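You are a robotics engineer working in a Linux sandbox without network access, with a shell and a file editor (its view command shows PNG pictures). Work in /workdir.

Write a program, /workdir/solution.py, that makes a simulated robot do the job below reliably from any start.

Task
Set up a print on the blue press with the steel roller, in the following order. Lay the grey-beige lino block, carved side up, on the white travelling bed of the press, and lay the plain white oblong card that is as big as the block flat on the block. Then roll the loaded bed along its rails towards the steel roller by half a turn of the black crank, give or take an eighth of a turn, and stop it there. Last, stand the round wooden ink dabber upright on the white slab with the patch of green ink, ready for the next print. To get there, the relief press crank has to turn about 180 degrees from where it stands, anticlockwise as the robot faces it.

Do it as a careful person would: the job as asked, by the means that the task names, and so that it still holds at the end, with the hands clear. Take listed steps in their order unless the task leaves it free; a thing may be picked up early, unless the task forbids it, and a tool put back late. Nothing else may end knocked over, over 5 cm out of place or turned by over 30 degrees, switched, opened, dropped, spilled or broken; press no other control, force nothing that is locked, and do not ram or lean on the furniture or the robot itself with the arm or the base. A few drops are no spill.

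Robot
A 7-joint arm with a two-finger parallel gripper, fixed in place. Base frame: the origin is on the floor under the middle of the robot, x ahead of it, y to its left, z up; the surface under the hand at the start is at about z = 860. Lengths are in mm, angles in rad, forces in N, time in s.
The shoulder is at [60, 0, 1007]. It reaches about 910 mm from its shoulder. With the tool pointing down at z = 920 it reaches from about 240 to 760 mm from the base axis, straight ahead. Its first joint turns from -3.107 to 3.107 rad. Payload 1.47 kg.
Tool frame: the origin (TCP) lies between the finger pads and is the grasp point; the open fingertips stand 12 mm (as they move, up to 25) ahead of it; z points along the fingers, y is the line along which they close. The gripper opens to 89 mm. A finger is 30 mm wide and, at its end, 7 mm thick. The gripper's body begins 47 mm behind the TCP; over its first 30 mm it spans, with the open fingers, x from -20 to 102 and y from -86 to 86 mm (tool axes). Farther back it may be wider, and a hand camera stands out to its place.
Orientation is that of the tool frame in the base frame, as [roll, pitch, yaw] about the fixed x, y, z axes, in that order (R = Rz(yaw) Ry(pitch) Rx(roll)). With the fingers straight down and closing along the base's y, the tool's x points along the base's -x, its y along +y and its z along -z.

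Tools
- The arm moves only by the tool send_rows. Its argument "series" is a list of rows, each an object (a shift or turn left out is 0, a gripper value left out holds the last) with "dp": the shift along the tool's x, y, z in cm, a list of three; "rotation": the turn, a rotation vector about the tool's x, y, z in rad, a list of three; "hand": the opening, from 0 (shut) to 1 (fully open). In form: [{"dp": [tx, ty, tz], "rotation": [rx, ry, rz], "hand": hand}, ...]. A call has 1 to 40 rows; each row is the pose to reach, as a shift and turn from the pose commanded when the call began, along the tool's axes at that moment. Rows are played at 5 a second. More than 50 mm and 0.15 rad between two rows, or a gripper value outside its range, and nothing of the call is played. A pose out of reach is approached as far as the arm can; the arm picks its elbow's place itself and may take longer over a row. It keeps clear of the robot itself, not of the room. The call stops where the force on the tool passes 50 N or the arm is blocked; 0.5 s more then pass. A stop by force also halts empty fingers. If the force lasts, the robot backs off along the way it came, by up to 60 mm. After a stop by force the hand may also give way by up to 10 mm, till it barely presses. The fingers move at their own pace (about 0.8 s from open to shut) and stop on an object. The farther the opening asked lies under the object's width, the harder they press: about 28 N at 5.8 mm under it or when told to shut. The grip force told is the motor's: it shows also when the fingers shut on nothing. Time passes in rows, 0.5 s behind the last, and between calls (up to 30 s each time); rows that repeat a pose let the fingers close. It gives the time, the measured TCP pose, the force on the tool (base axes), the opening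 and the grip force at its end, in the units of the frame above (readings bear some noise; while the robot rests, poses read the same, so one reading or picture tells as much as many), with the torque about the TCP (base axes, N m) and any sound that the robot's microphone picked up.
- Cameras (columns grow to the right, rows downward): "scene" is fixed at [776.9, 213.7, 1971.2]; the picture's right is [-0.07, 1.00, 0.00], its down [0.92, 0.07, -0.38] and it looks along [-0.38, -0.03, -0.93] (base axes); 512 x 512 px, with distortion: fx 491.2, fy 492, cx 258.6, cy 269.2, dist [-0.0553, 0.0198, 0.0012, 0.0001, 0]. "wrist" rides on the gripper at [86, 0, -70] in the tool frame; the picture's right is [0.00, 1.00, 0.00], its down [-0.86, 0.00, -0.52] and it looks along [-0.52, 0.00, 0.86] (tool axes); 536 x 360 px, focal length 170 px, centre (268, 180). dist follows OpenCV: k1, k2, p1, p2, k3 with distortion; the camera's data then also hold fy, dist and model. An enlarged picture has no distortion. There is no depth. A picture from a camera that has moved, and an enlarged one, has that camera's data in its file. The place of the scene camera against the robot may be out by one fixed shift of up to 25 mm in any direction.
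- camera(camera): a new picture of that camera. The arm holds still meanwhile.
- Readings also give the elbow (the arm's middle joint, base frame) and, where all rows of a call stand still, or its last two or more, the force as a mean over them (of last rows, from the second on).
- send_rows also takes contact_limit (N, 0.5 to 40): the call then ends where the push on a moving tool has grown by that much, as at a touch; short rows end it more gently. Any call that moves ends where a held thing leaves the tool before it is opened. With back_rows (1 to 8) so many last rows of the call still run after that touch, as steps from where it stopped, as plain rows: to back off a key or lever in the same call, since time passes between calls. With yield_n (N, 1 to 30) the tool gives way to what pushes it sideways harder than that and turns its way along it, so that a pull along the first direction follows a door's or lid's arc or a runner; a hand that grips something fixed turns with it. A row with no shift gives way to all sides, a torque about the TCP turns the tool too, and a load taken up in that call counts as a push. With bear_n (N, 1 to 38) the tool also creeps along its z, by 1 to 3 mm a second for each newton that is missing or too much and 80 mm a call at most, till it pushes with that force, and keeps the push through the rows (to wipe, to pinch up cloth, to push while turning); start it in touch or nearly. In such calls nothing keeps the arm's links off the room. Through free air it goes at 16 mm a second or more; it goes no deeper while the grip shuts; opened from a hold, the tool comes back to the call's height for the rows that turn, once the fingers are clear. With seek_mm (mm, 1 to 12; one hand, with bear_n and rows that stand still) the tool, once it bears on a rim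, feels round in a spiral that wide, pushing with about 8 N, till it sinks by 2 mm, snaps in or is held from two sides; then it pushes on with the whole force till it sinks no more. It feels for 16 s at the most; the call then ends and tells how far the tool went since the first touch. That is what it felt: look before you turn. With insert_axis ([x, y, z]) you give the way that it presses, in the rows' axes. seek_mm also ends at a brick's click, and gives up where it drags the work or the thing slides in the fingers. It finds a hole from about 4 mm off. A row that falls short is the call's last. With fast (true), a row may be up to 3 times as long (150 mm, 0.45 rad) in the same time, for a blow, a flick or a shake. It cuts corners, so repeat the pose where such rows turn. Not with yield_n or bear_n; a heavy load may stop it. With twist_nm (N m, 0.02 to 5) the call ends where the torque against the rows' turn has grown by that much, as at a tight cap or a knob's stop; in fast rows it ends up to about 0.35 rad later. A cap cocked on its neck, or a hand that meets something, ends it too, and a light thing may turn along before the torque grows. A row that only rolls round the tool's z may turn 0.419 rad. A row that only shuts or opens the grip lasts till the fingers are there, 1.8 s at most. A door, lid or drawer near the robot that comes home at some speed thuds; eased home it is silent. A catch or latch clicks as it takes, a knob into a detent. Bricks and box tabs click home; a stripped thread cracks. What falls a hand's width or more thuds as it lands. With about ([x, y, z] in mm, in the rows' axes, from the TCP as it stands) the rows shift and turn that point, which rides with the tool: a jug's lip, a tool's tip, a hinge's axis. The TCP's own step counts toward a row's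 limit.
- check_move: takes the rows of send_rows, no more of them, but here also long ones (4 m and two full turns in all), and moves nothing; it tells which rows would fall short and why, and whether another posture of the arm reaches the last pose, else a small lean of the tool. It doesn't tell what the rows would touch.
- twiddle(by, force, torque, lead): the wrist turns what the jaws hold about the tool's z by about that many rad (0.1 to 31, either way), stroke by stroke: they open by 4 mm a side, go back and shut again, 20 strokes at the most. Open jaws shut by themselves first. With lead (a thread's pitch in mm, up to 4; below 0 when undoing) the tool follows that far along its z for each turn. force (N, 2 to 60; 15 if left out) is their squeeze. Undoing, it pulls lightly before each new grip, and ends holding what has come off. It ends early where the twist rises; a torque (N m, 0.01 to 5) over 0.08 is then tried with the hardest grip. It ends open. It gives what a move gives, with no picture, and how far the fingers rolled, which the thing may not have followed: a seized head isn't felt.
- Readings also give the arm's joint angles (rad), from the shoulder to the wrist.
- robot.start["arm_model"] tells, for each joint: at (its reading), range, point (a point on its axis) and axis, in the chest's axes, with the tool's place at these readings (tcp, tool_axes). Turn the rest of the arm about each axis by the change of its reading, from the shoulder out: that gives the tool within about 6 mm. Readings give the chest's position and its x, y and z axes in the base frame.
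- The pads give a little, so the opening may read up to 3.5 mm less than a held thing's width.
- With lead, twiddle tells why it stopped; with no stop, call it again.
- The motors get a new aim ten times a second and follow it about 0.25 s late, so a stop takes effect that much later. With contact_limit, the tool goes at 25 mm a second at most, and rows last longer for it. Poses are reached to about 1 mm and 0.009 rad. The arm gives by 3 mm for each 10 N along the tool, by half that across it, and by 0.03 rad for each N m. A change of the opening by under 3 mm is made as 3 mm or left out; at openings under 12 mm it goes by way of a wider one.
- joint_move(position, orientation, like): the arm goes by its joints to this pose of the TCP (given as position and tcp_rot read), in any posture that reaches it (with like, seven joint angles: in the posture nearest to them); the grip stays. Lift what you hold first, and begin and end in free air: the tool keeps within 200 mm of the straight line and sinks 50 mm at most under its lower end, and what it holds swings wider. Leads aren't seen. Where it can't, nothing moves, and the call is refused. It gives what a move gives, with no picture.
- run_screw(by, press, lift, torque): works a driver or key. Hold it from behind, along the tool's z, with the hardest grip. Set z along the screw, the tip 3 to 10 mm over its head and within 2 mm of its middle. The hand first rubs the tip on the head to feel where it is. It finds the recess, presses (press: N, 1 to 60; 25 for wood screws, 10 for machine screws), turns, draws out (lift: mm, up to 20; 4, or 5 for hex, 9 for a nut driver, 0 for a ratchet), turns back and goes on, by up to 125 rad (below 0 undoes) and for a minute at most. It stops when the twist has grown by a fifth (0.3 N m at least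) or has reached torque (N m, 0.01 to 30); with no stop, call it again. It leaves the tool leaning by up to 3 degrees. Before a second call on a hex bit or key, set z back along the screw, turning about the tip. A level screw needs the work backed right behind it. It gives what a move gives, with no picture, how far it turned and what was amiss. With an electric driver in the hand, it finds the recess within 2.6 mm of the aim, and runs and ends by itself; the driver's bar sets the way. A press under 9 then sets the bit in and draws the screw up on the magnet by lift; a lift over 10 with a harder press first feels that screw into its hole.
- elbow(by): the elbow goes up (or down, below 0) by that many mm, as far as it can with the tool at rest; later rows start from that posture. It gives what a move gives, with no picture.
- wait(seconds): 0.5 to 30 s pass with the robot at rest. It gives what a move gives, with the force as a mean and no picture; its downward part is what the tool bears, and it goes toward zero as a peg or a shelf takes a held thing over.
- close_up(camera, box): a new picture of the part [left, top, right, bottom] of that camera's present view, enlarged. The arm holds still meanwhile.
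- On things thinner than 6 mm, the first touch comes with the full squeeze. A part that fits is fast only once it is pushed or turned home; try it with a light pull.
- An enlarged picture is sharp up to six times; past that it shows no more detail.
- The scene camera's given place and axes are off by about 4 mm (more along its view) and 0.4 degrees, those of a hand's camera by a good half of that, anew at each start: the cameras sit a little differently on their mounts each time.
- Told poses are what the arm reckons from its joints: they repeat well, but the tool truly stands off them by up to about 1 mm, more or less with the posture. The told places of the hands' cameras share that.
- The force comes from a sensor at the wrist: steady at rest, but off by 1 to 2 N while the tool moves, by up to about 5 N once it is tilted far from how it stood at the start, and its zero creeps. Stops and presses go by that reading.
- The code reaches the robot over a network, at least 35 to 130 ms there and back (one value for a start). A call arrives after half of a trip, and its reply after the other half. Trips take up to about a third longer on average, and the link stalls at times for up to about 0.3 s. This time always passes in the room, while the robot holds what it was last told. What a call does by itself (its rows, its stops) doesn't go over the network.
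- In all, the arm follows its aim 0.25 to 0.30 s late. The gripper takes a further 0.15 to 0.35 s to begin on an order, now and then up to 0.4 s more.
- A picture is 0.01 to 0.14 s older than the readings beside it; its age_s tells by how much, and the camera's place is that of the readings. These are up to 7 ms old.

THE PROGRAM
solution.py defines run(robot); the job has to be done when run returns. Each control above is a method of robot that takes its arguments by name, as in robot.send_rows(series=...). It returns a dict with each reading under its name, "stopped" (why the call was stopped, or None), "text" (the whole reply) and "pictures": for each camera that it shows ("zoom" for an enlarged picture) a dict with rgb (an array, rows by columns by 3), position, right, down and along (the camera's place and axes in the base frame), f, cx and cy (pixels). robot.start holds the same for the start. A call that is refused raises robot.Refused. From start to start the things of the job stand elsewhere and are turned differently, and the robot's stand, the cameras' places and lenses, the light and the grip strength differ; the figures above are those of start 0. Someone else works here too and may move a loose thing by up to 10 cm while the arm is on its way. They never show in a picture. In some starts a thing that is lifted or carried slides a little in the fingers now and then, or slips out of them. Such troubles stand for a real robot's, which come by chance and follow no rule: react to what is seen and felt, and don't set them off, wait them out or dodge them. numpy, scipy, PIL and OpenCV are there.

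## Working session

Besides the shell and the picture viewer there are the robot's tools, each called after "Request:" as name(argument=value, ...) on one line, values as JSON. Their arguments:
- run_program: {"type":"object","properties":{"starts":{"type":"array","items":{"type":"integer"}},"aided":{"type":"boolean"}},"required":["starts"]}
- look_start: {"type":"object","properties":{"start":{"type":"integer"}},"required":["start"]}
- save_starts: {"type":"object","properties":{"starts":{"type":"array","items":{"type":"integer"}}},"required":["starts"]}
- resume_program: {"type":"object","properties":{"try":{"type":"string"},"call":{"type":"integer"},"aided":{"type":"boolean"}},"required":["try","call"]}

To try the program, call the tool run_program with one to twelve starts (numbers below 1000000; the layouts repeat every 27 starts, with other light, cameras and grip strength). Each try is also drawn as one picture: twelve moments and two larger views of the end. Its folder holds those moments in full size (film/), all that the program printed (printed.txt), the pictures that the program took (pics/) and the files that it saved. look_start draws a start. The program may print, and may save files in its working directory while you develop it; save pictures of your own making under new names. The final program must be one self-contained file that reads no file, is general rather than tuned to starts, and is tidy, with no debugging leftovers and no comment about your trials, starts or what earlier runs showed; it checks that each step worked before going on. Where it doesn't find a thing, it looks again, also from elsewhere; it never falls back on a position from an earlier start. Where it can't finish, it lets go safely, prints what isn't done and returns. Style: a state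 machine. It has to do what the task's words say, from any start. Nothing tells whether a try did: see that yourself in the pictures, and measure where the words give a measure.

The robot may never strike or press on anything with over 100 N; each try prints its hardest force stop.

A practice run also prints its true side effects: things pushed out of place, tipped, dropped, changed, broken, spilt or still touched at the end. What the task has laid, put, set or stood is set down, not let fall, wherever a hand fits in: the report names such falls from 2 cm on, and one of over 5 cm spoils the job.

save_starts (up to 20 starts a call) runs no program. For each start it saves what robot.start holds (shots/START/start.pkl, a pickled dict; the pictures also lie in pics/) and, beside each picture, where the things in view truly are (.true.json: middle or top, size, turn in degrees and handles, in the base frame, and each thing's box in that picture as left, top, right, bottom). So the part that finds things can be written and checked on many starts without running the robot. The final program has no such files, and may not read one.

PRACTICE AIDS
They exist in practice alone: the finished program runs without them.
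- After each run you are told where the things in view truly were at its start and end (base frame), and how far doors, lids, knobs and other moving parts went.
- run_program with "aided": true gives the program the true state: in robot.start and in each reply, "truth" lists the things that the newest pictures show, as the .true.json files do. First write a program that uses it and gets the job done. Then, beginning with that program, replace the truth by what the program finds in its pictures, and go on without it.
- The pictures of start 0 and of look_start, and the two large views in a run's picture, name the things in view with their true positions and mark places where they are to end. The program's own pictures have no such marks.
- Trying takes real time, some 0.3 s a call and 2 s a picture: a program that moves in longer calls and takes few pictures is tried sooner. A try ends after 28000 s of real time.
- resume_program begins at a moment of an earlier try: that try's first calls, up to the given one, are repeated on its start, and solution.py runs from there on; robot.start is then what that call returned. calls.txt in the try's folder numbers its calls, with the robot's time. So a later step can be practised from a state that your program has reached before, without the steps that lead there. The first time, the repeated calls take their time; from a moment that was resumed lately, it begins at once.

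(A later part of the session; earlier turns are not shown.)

View /workdir/tmp/o.png

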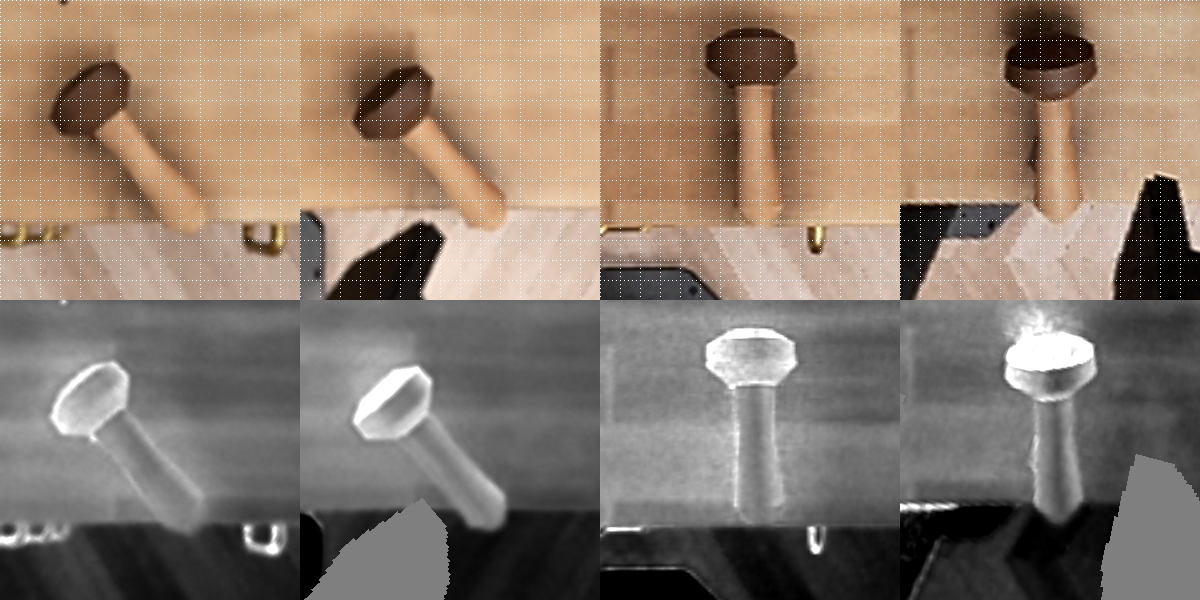

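```bash
cd /workdir; ls; ls tmp src; wc -l src/*.py; cat src/a_head.py
```

```text
pics
runs
shots
solution.py
src
start0
tmp
src:
a_head.py
b_arm.py
c_slide.py
d_vision.py
e_job.py
f_look.py
log.txt
z_aided.py

tmp:
a.png
base.py
bench.py
bench0.py
build.sh
carv.pkl
cov.py
d_fit.py
dab.pkl
data.py
dbg.py
dv.bak
e1.py
e2.py
e3.py
e4.py
ed.py
evdab.py
final.sh
lay.py
m.png
m0.png
m1.png
m2.png
mc.py
mkdab.py
mkres.py
mont.py
o.png
off.py
p1.py
p10.py
p2.py
p3.py
p4.py
p5.py
p6.py
p7.py
p8.py
p9.py
pn.pkl
rep.sh
rows.pkl
s19.png
s4.png
sim.py
sim1.txt
sim2.txt
sim3.txt
sim4.txt
sim5.txt
sim6.txt
sol_022.py
sol_047.py
src_v1
src_v2
src_v3
src_v4
src_v5
src_v6
src_v7
src_v8
src_v9
st.py
st2.py
t.py
t1.py
t10.py
t11.py
t12.py
t13.py
t14.py
t15.py
t16.py
t17.py
t18.py
t19.py
t2.py
t20.py
t3.py
t4.py
t5.py
t6.py
t7.py
t8.py
t9.py
tp.py
util.py
v0.py
v1.py
v2.py
v3.py
v4.py
vis.py
vm.py
w0.png
z_cal.py
z_drop.py
z_probe.py
z_probe2.py
z_probe3.py
   261 src/a_head.py
   248 src/b_arm.py
   276 src/c_slide.py
   428 src/d_vision.py
   526 src/e_job.py
   154 src/f_look.py
    63 src/z_aided.py
  1956 total
"""Sets up a print: block on the bed, card on the block, half a turn of the crank, dabber on the ink.

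The block and the card are too wide and too thin to be picked off the bench, so each is slid part way
over the bench's front edge, pinched by its faces, and hinged down again where it belongs.

Everything is reckoned in the press's frame (mm, rad): the origin lies on the floor under the middle
of the roller, x runs along the rails to the right, y away from the robot and z up.
"""
from collections import Counter, namedtuple
from itertools import product

import cv2
import numpy as np
from scipy.interpolate import RegularGridInterpolator
from scipy.ndimage import gaussian_filter1d
from scipy.spatial.transform import Rotation

rad = np.radians
UP = np.array([0.0, 0.0, 1.0])
QUARTER = np.pi / 2

# The press and the things of the job.
BENCH_Z, BENCH_LEFT = 860.0, -360.0
FOOT_Z, BED_Z = 873.0, 946.0
BED_HALF = np.array([120.0, 90.0])
BED_X = -163.0                # middle of the bed while the crank points up
BED_TRAVEL = 28.0             # mm for each rad of the crank
CRANK_Z, CRANK_RADIUS = 980.0, 85.0
HANDLE_Y, HANDLE_RADIUS = (-175.0, -123.0), 12.0
SHEET_HALF = np.array([60.0, 45.0])
THICKNESS = {"block": 6.0, "card": 0.7}
SLAB_HALF, SLAB_THICKNESS = np.array([65.0, 60.0]), 8.0
DABBER_RADIUS, DABBER_HEIGHT = 22.0, 95.0

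# The hand.
FULL_GAP = 89.0
CAMERA = np.array([86.0, 0.0, -70.0])
SIGHT = np.array([-0.225, 0.0, 0.974])       # a line of sight from the camera that clears the fingers well
CHAMFER = rad(33)             # of a fingertip's back
WRIST_LENGTH = 247.0
TRAVEL_Z = 1140.0             # the arm changes its posture at this height

Way = namedtuple("Way", "p R gap")      # a pose of the tool and the opening of the fingers


class Trouble(Exception):
    """A step went amiss; the job looks again and goes on."""


class GiveUp(Exception):
    """The job can't be finished."""


# ---------------------------------------------------------------- geometry

def heading(angle):
    """Level unit vector(s) at that angle from the x axis."""
    angle = np.asarray(angle, float)
    return np.stack([np.cos(angle), np.sin(angle), np.zeros_like(angle)], -1)


def yawed(angle):
    """Rotation matrix (or matrices) about the vertical."""
    x = heading(angle)
    return np.stack([x, np.cross(UP, x), np.broadcast_to(UP, x.shape)], -1)


def wrap(angle, period=2 * np.pi):
    return (angle + period / 2) % period - period / 2


def apart(a, b):
    """The level distance between two places."""
    return np.hypot(a[0] - b[0], a[1] - b[1])


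def at_height(point, z):
    return np.array([point[0], point[1], z], float)


def leaning(course, lean):
    """The turn that swings fingers which point down towards `course`."""
    return Rotation.from_rotvec(lean * heading(course - QUARTER)).as_matrix()


def upright(yaw, lean=0.0):
    """Fingers down and side by side; the camera faces `yaw` and the fingers lean that way."""
    return leaning(yaw, lean) @ yawed(yaw) @ np.diag([1.0, -1.0, -1.0])


def flatwise(yaw, dip, camera_side):
    """One finger over the other, pointing along `yaw` and `dip` below level; camera left (1) or right (-1)."""
    z = np.array([np.cos(dip), 0.0, -np.sin(dip)])
    x = np.array([0.0, camera_side, 0.0])
    return yawed(yaw) @ np.column_stack([x, np.cross(z, x), z])


def shifted(way, by):
    return way._replace(p=way.p + by)


def subdivide(paths, step, turn):
    """Cuts paths of equally many ways into short steps: positions, orientations and gaps, each [path, step]."""
    p, R, gap = (np.array([[way[k] for way in path] for path in paths], float) for k in range(3))
    out = [(p[:, 0], R[:, 0], gap[:, 0])]
    for i in range(p.shape[1] - 1):
        shift = p[:, i + 1] - p[:, i]
        twist = Rotation.from_matrix(R[:, i].transpose(0, 2, 1) @ R[:, i + 1]).as_rotvec()
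        need = max(np.linalg.norm(shift, axis=1).max() / step, np.linalg.norm(twist, axis=1).max() / turn)
        count = max(1, int(np.ceil(need)))
        for t in np.arange(1, count + 1) / count:
            out.append((p[:, i] + t * shift, R[:, i] @ Rotation.from_rotvec(t * twist).as_matrix(),
                        gap[:, i] + t * (gap[:, i + 1] - gap[:, i])))
    return tuple(np.stack(column, 1) for column in zip(*out))


def placed(points, p, R):
    """Points given in the tool's frame [..., n, 3], with the tool at the poses p, R."""
    return points @ np.swapaxes(R, -1, -2) + p[..., None, :]


def outline(pose, half, z):
    """Corners (the first four) and further rim points of rectangles at pose[..., (x, y, yaw)]."""
    rim = np.array([(1, 1), (-1, 1), (-1, -1), (1, -1), (1, 0), (-1, 0),
                    (0.33, 1), (-0.33, 1), (0.33, -1), (-0.33, -1)]) * half
    pose = np.asarray(pose, float)
    middle = np.concatenate([pose[..., :2], np.full(pose.shape[:-1] + (1,), z)], -1)
    return placed(np.pad(rim, ((0, 0), (0, 1))), middle, yawed(pose[..., 2]))


def handle_point(angle, y):
    """Axis of the crank's handle; the angle runs anticlockwise from the top, as the robot faces it."""
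    angle, y = np.broadcast_arrays(angle, y)
    return np.stack([-CRANK_RADIUS * np.sin(angle), y, CRANK_Z + CRANK_RADIUS * np.cos(angle)], -1)


def shortfall(value, wanted, least=0.0):
    """A cost: 0 from `wanted` up, 1 at `least`, and endless below that."""
    return np.where(value < least, np.inf, (np.maximum(wanted - value, 0) / (wanted - least)) ** 2)


# ---------------------------------------------------------------- shapes of the hand and the room

def knuckle_angle(gap):
    return np.arcsin((gap / 2 - 9) / 55)


def tip_length(gap):
    """How far the fingertips stand ahead of the TCP."""
    return 55 * np.cos(knuckle_angle(gap)) - 29.9


def hand_spheres(gap):
    """Centres [..., n, 3] and radii of spheres that fill the hand, bar the very fingertips."""
    gap = np.asarray(gap, float)
    tip, swing = tip_length(gap), knuckle_angle(gap) + rad(27)
    spheres = [(0, 0, -150, 42), (0, 0, -195, 42), (0, 0, -240, 48),
               (-42, 0, -101, 24), (55, 0, -100, 22), (86, 0, -78, 27)]
    for side in (-1, 1):
        spheres += [(0, side * 27, -72, 27), (0, side * 18, -110, 36),
                    (0, side * (23 + 55 * np.sin(swing)), 55 * np.cos(swing) - 97, 14)]
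        spheres += [(x, side * (gap / 2 + 5), tip - back, 9) for x in (-8, 8) for back in (22, 38)]
    centres = np.stack([np.stack(np.broadcast_arrays(x, y, z, gap)[:3], -1) for x, y, z, _ in spheres], -2)
    return centres, np.array([sphere[3] for sphere in spheres], float)


def fingertips(gap):
    """Points that fill the last centimetres of both fingers."""
    return np.array([(x, side * (gap / 2 + part * np.interp(back, (0, 10), (6, 13))), tip_length(gap) - back)
                     for x in np.linspace(-16, 16, 17) for side in (-1, 1)
                     for part in np.linspace(0, 1, 4) for back in np.arange(0, 16, 1.0)])


def pushing_offset(R, gap, ahead, height):
    """From the spot on the ground under the edge that the fingers push along `ahead`, to the TCP.

    The fingers just touch the ground, and the pushed edge reaches up to `height`."""
    points = fingertips(gap) @ R.T
    ground = points[:, 2].min()
    low = points[points[:, 2] <= ground + height]
    front = low[low @ ahead > (low @ ahead).max() - 0.5]
    return -at_height(front.mean(0), ground)


def box(xs, ys, zs):
    """An upright box as (middle, half sizes, yaw)."""
    ends = np.array([xs, ys, zs], float)
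    return ends.mean(1), np.abs(ends[:, 1] - ends[:, 0]) / 2, 0.0


def standing(pose, half, z, height):
    """The box round a thing that rests at the height z; it reaches well down into what bears the thing."""
    return at_height(pose, z + height / 2 - 50), np.array([*half, height / 2 + 50]), pose[2]


def bench(edge):
    """The bench, whose front is at y = `edge`."""
    return box((BENCH_LEFT, 2000), (edge, 190), (0, BENCH_Z))


def crank_boxes(angle):
    x, _, z = handle_point(angle, 0.0)
    reach = HANDLE_RADIUS + 2
    return [box((x - reach, x + reach), (HANDLE_Y[0] - 2, -112), (z - reach, z + reach)),
            box((min(x, 0) - 12, max(x, 0) + 12), (-126, -112), (min(z, CRANK_Z) - 12, max(z, CRANK_Z) + 12))]


def furniture(edge):
    """The press without its crank, and what stands round it."""
    return [box((BENCH_LEFT, 2000), (edge - 30, 190), (0, BENCH_Z - 55)),   # drawers and their handles
            box((-2000, 2000), (158, 600), (0, 1040)),                      # upstand
            box((-2000, 2000), (175, 600), (0, 2500)),                      # wall
            box((-2000, 2000), (20, 600), (1310, 2500)),                    # shelf
            box((-2000, -385), (-170, 600), (0, 1100)),                     # drying rack
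            box((-2000, -370), (80, 600), (0, 1500)),
            box((440, 2000), (-215, 600), (0, 1150)),                       # things farther along the bench
            box((450, 2000), (edge, 600), (0, BENCH_Z + 20)),
            box((-292, 297), (-118, 118), (0, FOOT_Z)),                     # foot of the press
            box((-285, 290), (-86, 86), (0, BED_Z)),                        # rails
            box((-285, 290), (-91, 91), (BED_Z - 18, BED_Z)),               # the bed, wherever it stands
            box((-30, 30), (-100, 100), (0, 1012)),                         # roller
            box((-50, 50), (-114, -92), (0, 1054)),                         # side frames
            box((-50, 50), (92, 114), (0, 1054))]


def clearance(boxes, points):
    """Distance from each point to the nearest box; below 0 inside one."""
    x, y, z = np.moveaxis(np.asarray(points, np.float32), -1, 0).copy()
    best = np.full(x.shape, 1000, np.float32)
    for middle, half, yaw in boxes:
        (mx, my, mz), (hx, hy, hz) = middle.tolist(), half.tolist()
        a, b = x - mx, y - my
        if yaw:
            cos, sin = float(np.cos(yaw)), float(np.sin(yaw))
            a, b = cos * a + sin * b, cos * b - sin * a
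        a, b, c = np.abs(a) - hx, np.abs(b) - hy, np.abs(z - mz) - hz
        outside = np.sqrt(np.maximum(a, 0) ** 2 + np.maximum(b, 0) ** 2 + np.maximum(c, 0) ** 2)
        best = np.minimum(best, outside + np.minimum(np.maximum(np.maximum(a, b), c), 0))
    return best


def hand_room(boxes, p, R, gap):
    """The distance of the hand, at each of the poses, from the nearest box."""
    centres, radii = hand_spheres(gap)
    return (clearance(boxes, placed(centres, p, R)) - radii).min(-1)


def hand_cost(boxes, p, R, gap, least=2.0):
    """The cost of the hand's nearness to the boxes along the poses [..., step]; endless where it would meet one."""
    centres, radii = hand_spheres(gap)
    points = placed(centres, p, R).astype(np.float32)
    return sum(shortfall((clearance([one], points) - radii).min((-1, -2)), 18.0, least) for one in boxes)


def rod_distance(points, a, b):
    """Distance of points [..., n, 3] from the segment a to b."""
    a, span = a[..., None, :], (b - a)[..., None, :]
    t = np.clip(((points - a) * span).sum(-1) / (span * span).sum(-1), 0, 1)
    return np.linalg.norm(points - a - t[..., None] * span, axis=-1)
```

```bash
cd /workdir; cat src/b_arm.py
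```

```text
# ---------------------------------------------------------------- the arm

class Kinematics:
    """The arm's model, for many postures at once; `origin` and `axes` place the working frame in the base frame."""

    def __init__(self, start, origin, axes):
        model = start["arm_model"]
        chest = axes.T @ np.array(start["chest axes"]).T
        offset = axes.T @ (np.array(start["chest position"]) - origin)
        self.at = np.array(model["at"])
        self.low, self.high = np.array(model["range"]).T
        self.points = np.array(model["point"]) @ chest.T + offset
        self.axes = np.array(model["axis"]) @ chest.T
        self.axes /= np.linalg.norm(self.axes, axis=1, keepdims=True)
        self.tcp = chest @ model["tcp"] + offset
        self.tool = chest @ np.array(model["tool_axes"]).T
        self.shoulder = self.points[0]
        self.forward = np.arctan2(chest[1, 0], chest[0, 0])
        self.pole = axes.T @ (np.array([-108.0, 163.0, 0.0]) - origin)      # it carries the scene camera

    def chain(self, q):
        """For postures q[n, 7]: a point on each joint's axis, the axes, and the tool's pose."""
        R, t = np.tile(np.eye(3), (len(q), 1, 1)), np.zeros((len(q), 3))
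        points, axes = [], []
        for j in range(7):
            points.append(R @ self.points[j] + t)
            axes.append(R @ self.axes[j])
            R = R @ Rotation.from_rotvec(np.outer(q[:, j] - self.at[j], self.axes[j])).as_matrix()
            t = points[j] - R @ self.points[j]
        return np.stack(points, 1), np.stack(axes, 1), R @ self.tcp + t, R @ self.tool

    def solve(self, q, p, R, rounds):
        """Takes the postures to the poses by the least change; gives them and what they miss by (mm)."""
        lever = 300.0
        for remaining in range(rounds, -1, -1):
            points, axes, tcp, tool = self.chain(q)
            miss = np.hstack([(p - tcp) / lever, Rotation.from_matrix(R @ tool.transpose(0, 2, 1)).as_rotvec()])
            if not remaining:
                return q, np.linalg.norm(miss, axis=1) * lever
            Jt = np.concatenate([np.cross(axes, tcp[:, None] - points) / lever, axes], 2)
            dq = (Jt @ np.linalg.solve(Jt.transpose(0, 2, 1) @ Jt + 2e-3 * np.eye(6), miss[..., None]))[..., 0]
            q = np.clip(q + dq / np.maximum(1, 2 * np.abs(dq).max(1, keepdims=True)), self.low, self.high)

    def guesses(self, p, R):
        """Elbow-up postures [pose, guess, 7] from which to solve for the poses."""
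        reach = p - WRIST_LENGTH * R[:, :, 2] - self.shoulder
        bearing = wrap(np.arctan2(reach[:, 1], reach[:, 0]) - self.forward)
        shapes = np.array([(-swivel, 0.1, swivel, 1.2, 0.0, 1.2, roll)
                           for swivel in (-0.6, 0.0, 0.6) for roll in (-1.8, 1.8)])
        return shapes + bearing[:, None, None] * np.eye(7)[0]

    def room_to_move(self, boxes, q):
        """How far the links stay from the boxes, and the wrist and hand from the rest of the robot."""
        points, axes, tcp, tool = self.chain(q)
        upper, elbow, wrist = points[:, 2], points[:, 3], points[:, 4]
        links = np.stack([wrist - back * axes[:, 4] for back in (0, 90, 180, 270)] + [elbow, upper], 1)
        centres, radii = hand_spheres(FULL_GAP / 2)
        hand = np.concatenate([placed(centres, tcp, tool), wrist[:, None]], 1)
        radii = np.append(radii, 50)
        foot, mast = at_height(self.shoulder, 0), at_height(self.pole, 2000)
        return np.min([clearance(boxes, links).min(1) - 60,
                       (rod_distance(hand, foot, self.shoulder) - radii).min(1) - 70,
                       (rod_distance(hand, self.shoulder, upper) - radii).min(1) - 55,
                       (rod_distance(hand, self.pole, mast) - radii).min(1) - 30,
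                       rod_distance(links, self.pole, mast).min(1) - 90], 0)

    def follow(self, boxes, q, p, R):
        """The cost of following the poses p, R [n, step] from the postures q; endless where it fails."""
        worst, margin, room, jerk = np.zeros(len(q)), np.full(len(q), np.inf), np.full(len(q), np.inf), 0.0
        for i in range(p.shape[1]):
            before = q
            q, miss = self.solve(q, p[:, i], R[:, i], 3)
            worst = np.maximum(worst, miss)
            jerk = np.maximum(jerk, np.abs(q - before).max(1))
            margin = np.minimum(margin, np.minimum(q - self.low, self.high - q).min(1))
            room = np.minimum(room, self.room_to_move(boxes, q))
        return (shortfall(-worst, -0.2, -1.5) + 2 * shortfall(margin, 0.5, 0.05) + 3 * shortfall(room, 50)
                + shortfall(-jerk, -0.3, -0.8))

    def swings_are_clear(self, boxes, q_from, q_to):
        """Whether the joints can go straight between the postures [n, 7], without straying or coming too near."""
        q = np.linspace(*np.broadcast_arrays(q_from, q_to), 24)
        _, _, tcp, tool = self.chain(q.reshape(-1, 7))
        room = np.minimum(self.room_to_move(boxes, q.reshape(-1, 7)), hand_room(boxes, tcp, tool, FULL_GAP) - 15)
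        room, tcp = room.reshape(len(q), -1), tcp.reshape(len(q), -1, 3).swapaxes(0, 1)
        stray = rod_distance(tcp, tcp[:, 0], tcp[:, -1] + 1e-3).max(1)
        sink = np.minimum(tcp[:, 0, 2], tcp[:, -1, 2]) - tcp[..., 2].min(1)
        return (room.min(0) > np.minimum(np.minimum(room[0], room[-1]) - 5, 0)) & (stray < 170) & (sink < 40)


class Arm:
    """Moves the robot, in the working frame."""

    def __init__(self, robot):
        self.robot, self.reply, self.gap = robot, robot.start, FULL_GAP
        self.camera_error = np.zeros(6)        # the shift and turn of the hand's camera from its told place
        self.set_frame(np.zeros(3), np.eye(3))

    def set_frame(self, origin, axes):
        self.origin, self.axes = origin, axes
        self.model = Kinematics(self.robot.start, origin, axes)

    def move_frame(self, pose):
        self.set_frame(self.origin + self.axes @ at_height(pose, 0), self.axes @ yawed(pose[2]))

    @property
    def here(self):
        R = Rotation.from_euler("xyz", self.reply["tcp_rot"]).as_matrix()
        return Way(self.axes.T @ (np.array(self.reply["position"]) - self.origin), self.axes.T @ R, self.gap)

    @property
    def posture(self):
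        return np.array(self.reply["joint angles"])

    @property
    def holding(self):
        return self.gap == 0 and self.reply["finger_gap"] > 0.3

    def overhead(self, way):
        """The pose from which `way` is approached: high, nearly upright, in front of the shelf, well in reach."""
        axis, excess = np.cross(UP, way.R[:, 2]), max(np.arccos(np.clip(-way.R[2, 2], -1, 1)) - rad(25), 0.0)
        R = Rotation.from_rotvec(excess * axis / max(np.linalg.norm(axis), 1e-6)).as_matrix() @ way.R
        p = np.array([way.p[0], np.clip(way.p[1], -340.0, -190.0), np.clip(way.p[2], TRAVEL_Z, TRAVEL_Z + 100)])
        reach = p - WRIST_LENGTH * R[:, 2] - self.model.shoulder
        beyond = np.hypot(*reach[:2]) / np.sqrt(630.0 ** 2 - reach[2] ** 2)
        return Way(p - at_height(reach, 0) * max(1 - 1 / beyond, 0), R, way.gap)

    def rows(self, ways):
        p0, R0, _ = self.here
        return [{"dp": (R0.T @ (p - p0) / 10).tolist(),
                 "rotation": Rotation.from_matrix(R0.T @ R).as_rotvec().tolist(),
                 "hand": float(np.clip(gap / FULL_GAP, 0, 1))} for p, R, gap in ways]

    def try_move(self, ways, step=30.0, turn=0.12, slack=8.0, **options):
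        """Goes through the ways. Gives None on arrival, else why it stopped."""
        steps = [Way(*way) for way in zip(*(part[0, 1:] for part in subdivide([[self.here, *ways]], step, turn)))]
        while steps:
            batch, steps = steps[:38], steps[38:]
            self.reply = self.robot.send_rows(series=self.rows(batch + batch[-1:] * 2), **options)
            self.gap = batch[-1].gap
            if self.reply["stopped"]:
                if batch[0].gap != batch[-1].gap:
                    self.gap = self.reply["finger_gap"]
                return self.reply["stopped"]
            if "out of reach" in self.reply["text"] or np.linalg.norm(self.here.p - batch[-1].p) > slack:
                return "the arm fell short"
        return None

    def move(self, ways, **options):
        stopped = self.try_move(ways, **options)
        if stopped:
            raise Trouble(stopped)

    def grip(self, gap):
        self.reply = self.robot.send_rows(series=[{"hand": gap / FULL_GAP}] * 3)
        self.gap = gap

    def feel_down(self, expected, beyond, force):
        """Sinks until it touches, at most `beyond` under the expected height of the TCP; tells whether it did."""
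        while True:
            start = self.here
            stopped = self.try_move([start._replace(p=at_height(start.p, expected - beyond))],
                                    step=2.0, contact_limit=force)
            if stopped and "changed" not in stopped:
                raise Trouble(stopped)
            z = self.here.p[2]
            if not stopped or z < expected + 2.5 or z > start.p[2] - 1.5:      # an early touch is felt twice
                return bool(stopped)

    def scrape(self, ways, free_force):
        """Goes along the ways bearing lightly on the surface; `free_force` is the reading in free air."""
        press = {"bear_n": float(max(1.0, free_force + 2.5)), "insert_axis": (-self.here.R[2]).tolist()}
        self.move([self.here], **press)
        level = (self.here.p - ways[0].p)[2] * UP
        self.move([shifted(way, level) for way in ways[1:]], step=8.0, turn=0.08, **press)

    def wipe(self, ways, extra_force=0.0):
        """Comes down on the surface under the first of the ways, and scrapes along them."""
        self.move([shifted(ways[0], 12 * UP)])
        free_force = self.reply["ft_force"][2]
        if not self.feel_down(ways[0].p[2], 5.0, 3.0) or self.here.p[2] > ways[0].p[2] + 3.5:
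            raise Trouble("the fingers didn't come down where they should")
        self.scrape(ways, free_force + extra_force)

    def swing(self, way, posture):
        """Goes to the pose by the joints; tells whether it got there."""
        try:
            self.reply = self.robot.joint_move(
                position=(self.axes @ way.p + self.origin).tolist(),
                orientation=Rotation.from_matrix(self.axes @ way.R).as_euler("xyz").tolist(), like=posture.tolist())
        except self.robot.Refused:
            return False
        if self.reply["stopped"]:
            raise Trouble(self.reply["stopped"])
        return np.linalg.norm(self.here.p - way.p) < 10

    def swing_round(self, boxes, way, posture):
        """Like swing, but by way of a further posture where the direct way isn't free."""
        model = self.model
        if model.swings_are_clear(boxes, self.posture[None], posture)[0] and self.swing(way, posture):
            return True
        scatter = np.random.default_rng(0).normal(size=(300, 7)) * (0.5, 0.5, 0.3, 0.5, 0.5, 0.5, 0.6)
        vias = np.clip((self.posture + posture) / 2 + scatter, model.low + 0.2, model.high - 0.2)
        room = model.room_to_move(boxes, vias)
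        clear = model.swings_are_clear(boxes, self.posture, vias) & model.swings_are_clear(boxes, vias, posture)
        _, _, tcp, tool = model.chain(vias)
        clear &= (room > 20) & (hand_room(boxes, tcp, tool, FULL_GAP) > 50) & (tcp[:, 1] < -150)
        for k in sorted(np.flatnonzero(clear), key=lambda k: np.abs(scatter[k]).sum() - min(room[k], 100) / 40)[:3]:
            if self.swing(Way(tcp[k], tool[k], self.gap), vias[k]):
                return model.swings_are_clear(boxes, self.posture[None], posture)[0] and self.swing(way, posture)
        return False

    def rank(self, boxes, paths, costs, most=60):
        """How the arm can follow the paths from overhead and back, best first: (cost, index, first posture)."""
        if not paths:
            return []
        paths = [[self.overhead(path[0]), *path, self.overhead(path[-1])] for path in paths]
        p, R, gap = subdivide(paths, 20.0, 0.2)
        costs = np.asarray(costs, float) + 2 * hand_cost(boxes, p, R, gap)
        free = [i for i in np.argsort(costs)[:most] if np.isfinite(costs[i])]
        if not free:
            return []
        p, R, _ = subdivide([paths[i] for i in free], 45.0, 0.25)
        guesses = self.model.guesses(p[:, 0], R[:, 0])
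        owner = np.repeat(np.arange(len(free)), guesses.shape[1])
        q, miss = self.model.solve(guesses.reshape(-1, 7), p[owner, 0], R[owner, 0], 30)
        q, owner = q[miss < 1], owner[miss < 1]
        if not len(q):
            return []
        index = np.array(free)[owner]
        total = (costs[index] + self.model.follow(boxes, q, p[owner], R[owner])
                 + 0.05 * np.abs(q - self.posture).sum(1) + 0.15 * np.abs(q[:, [2, 4]]).sum(1) + (q[:, 5] < 0))
        return [(total[k], index[k], q[k]) for k in np.argsort(total) if np.isfinite(total[k])]

    def approach(self, boxes, paths, costs):
        """Goes to the start of the best path that the arm can follow. Gives its index, or None."""
        for _, index, posture in self.rank(boxes, paths, costs)[:8]:
            path, above = paths[index], self.overhead(paths[index][0])
            if not self.swing_round(boxes, above, posture):
                continue
            p, R, _ = subdivide([[above, *path]], 45.0, 0.25)
            if (np.isfinite(self.model.follow(boxes, self.posture[None], p, R)[0])
                    and "every row is in reach" in self.robot.check_move(series=self.rows(path))["text"]):
                self.move(path[:1])
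                return index
        return None
```

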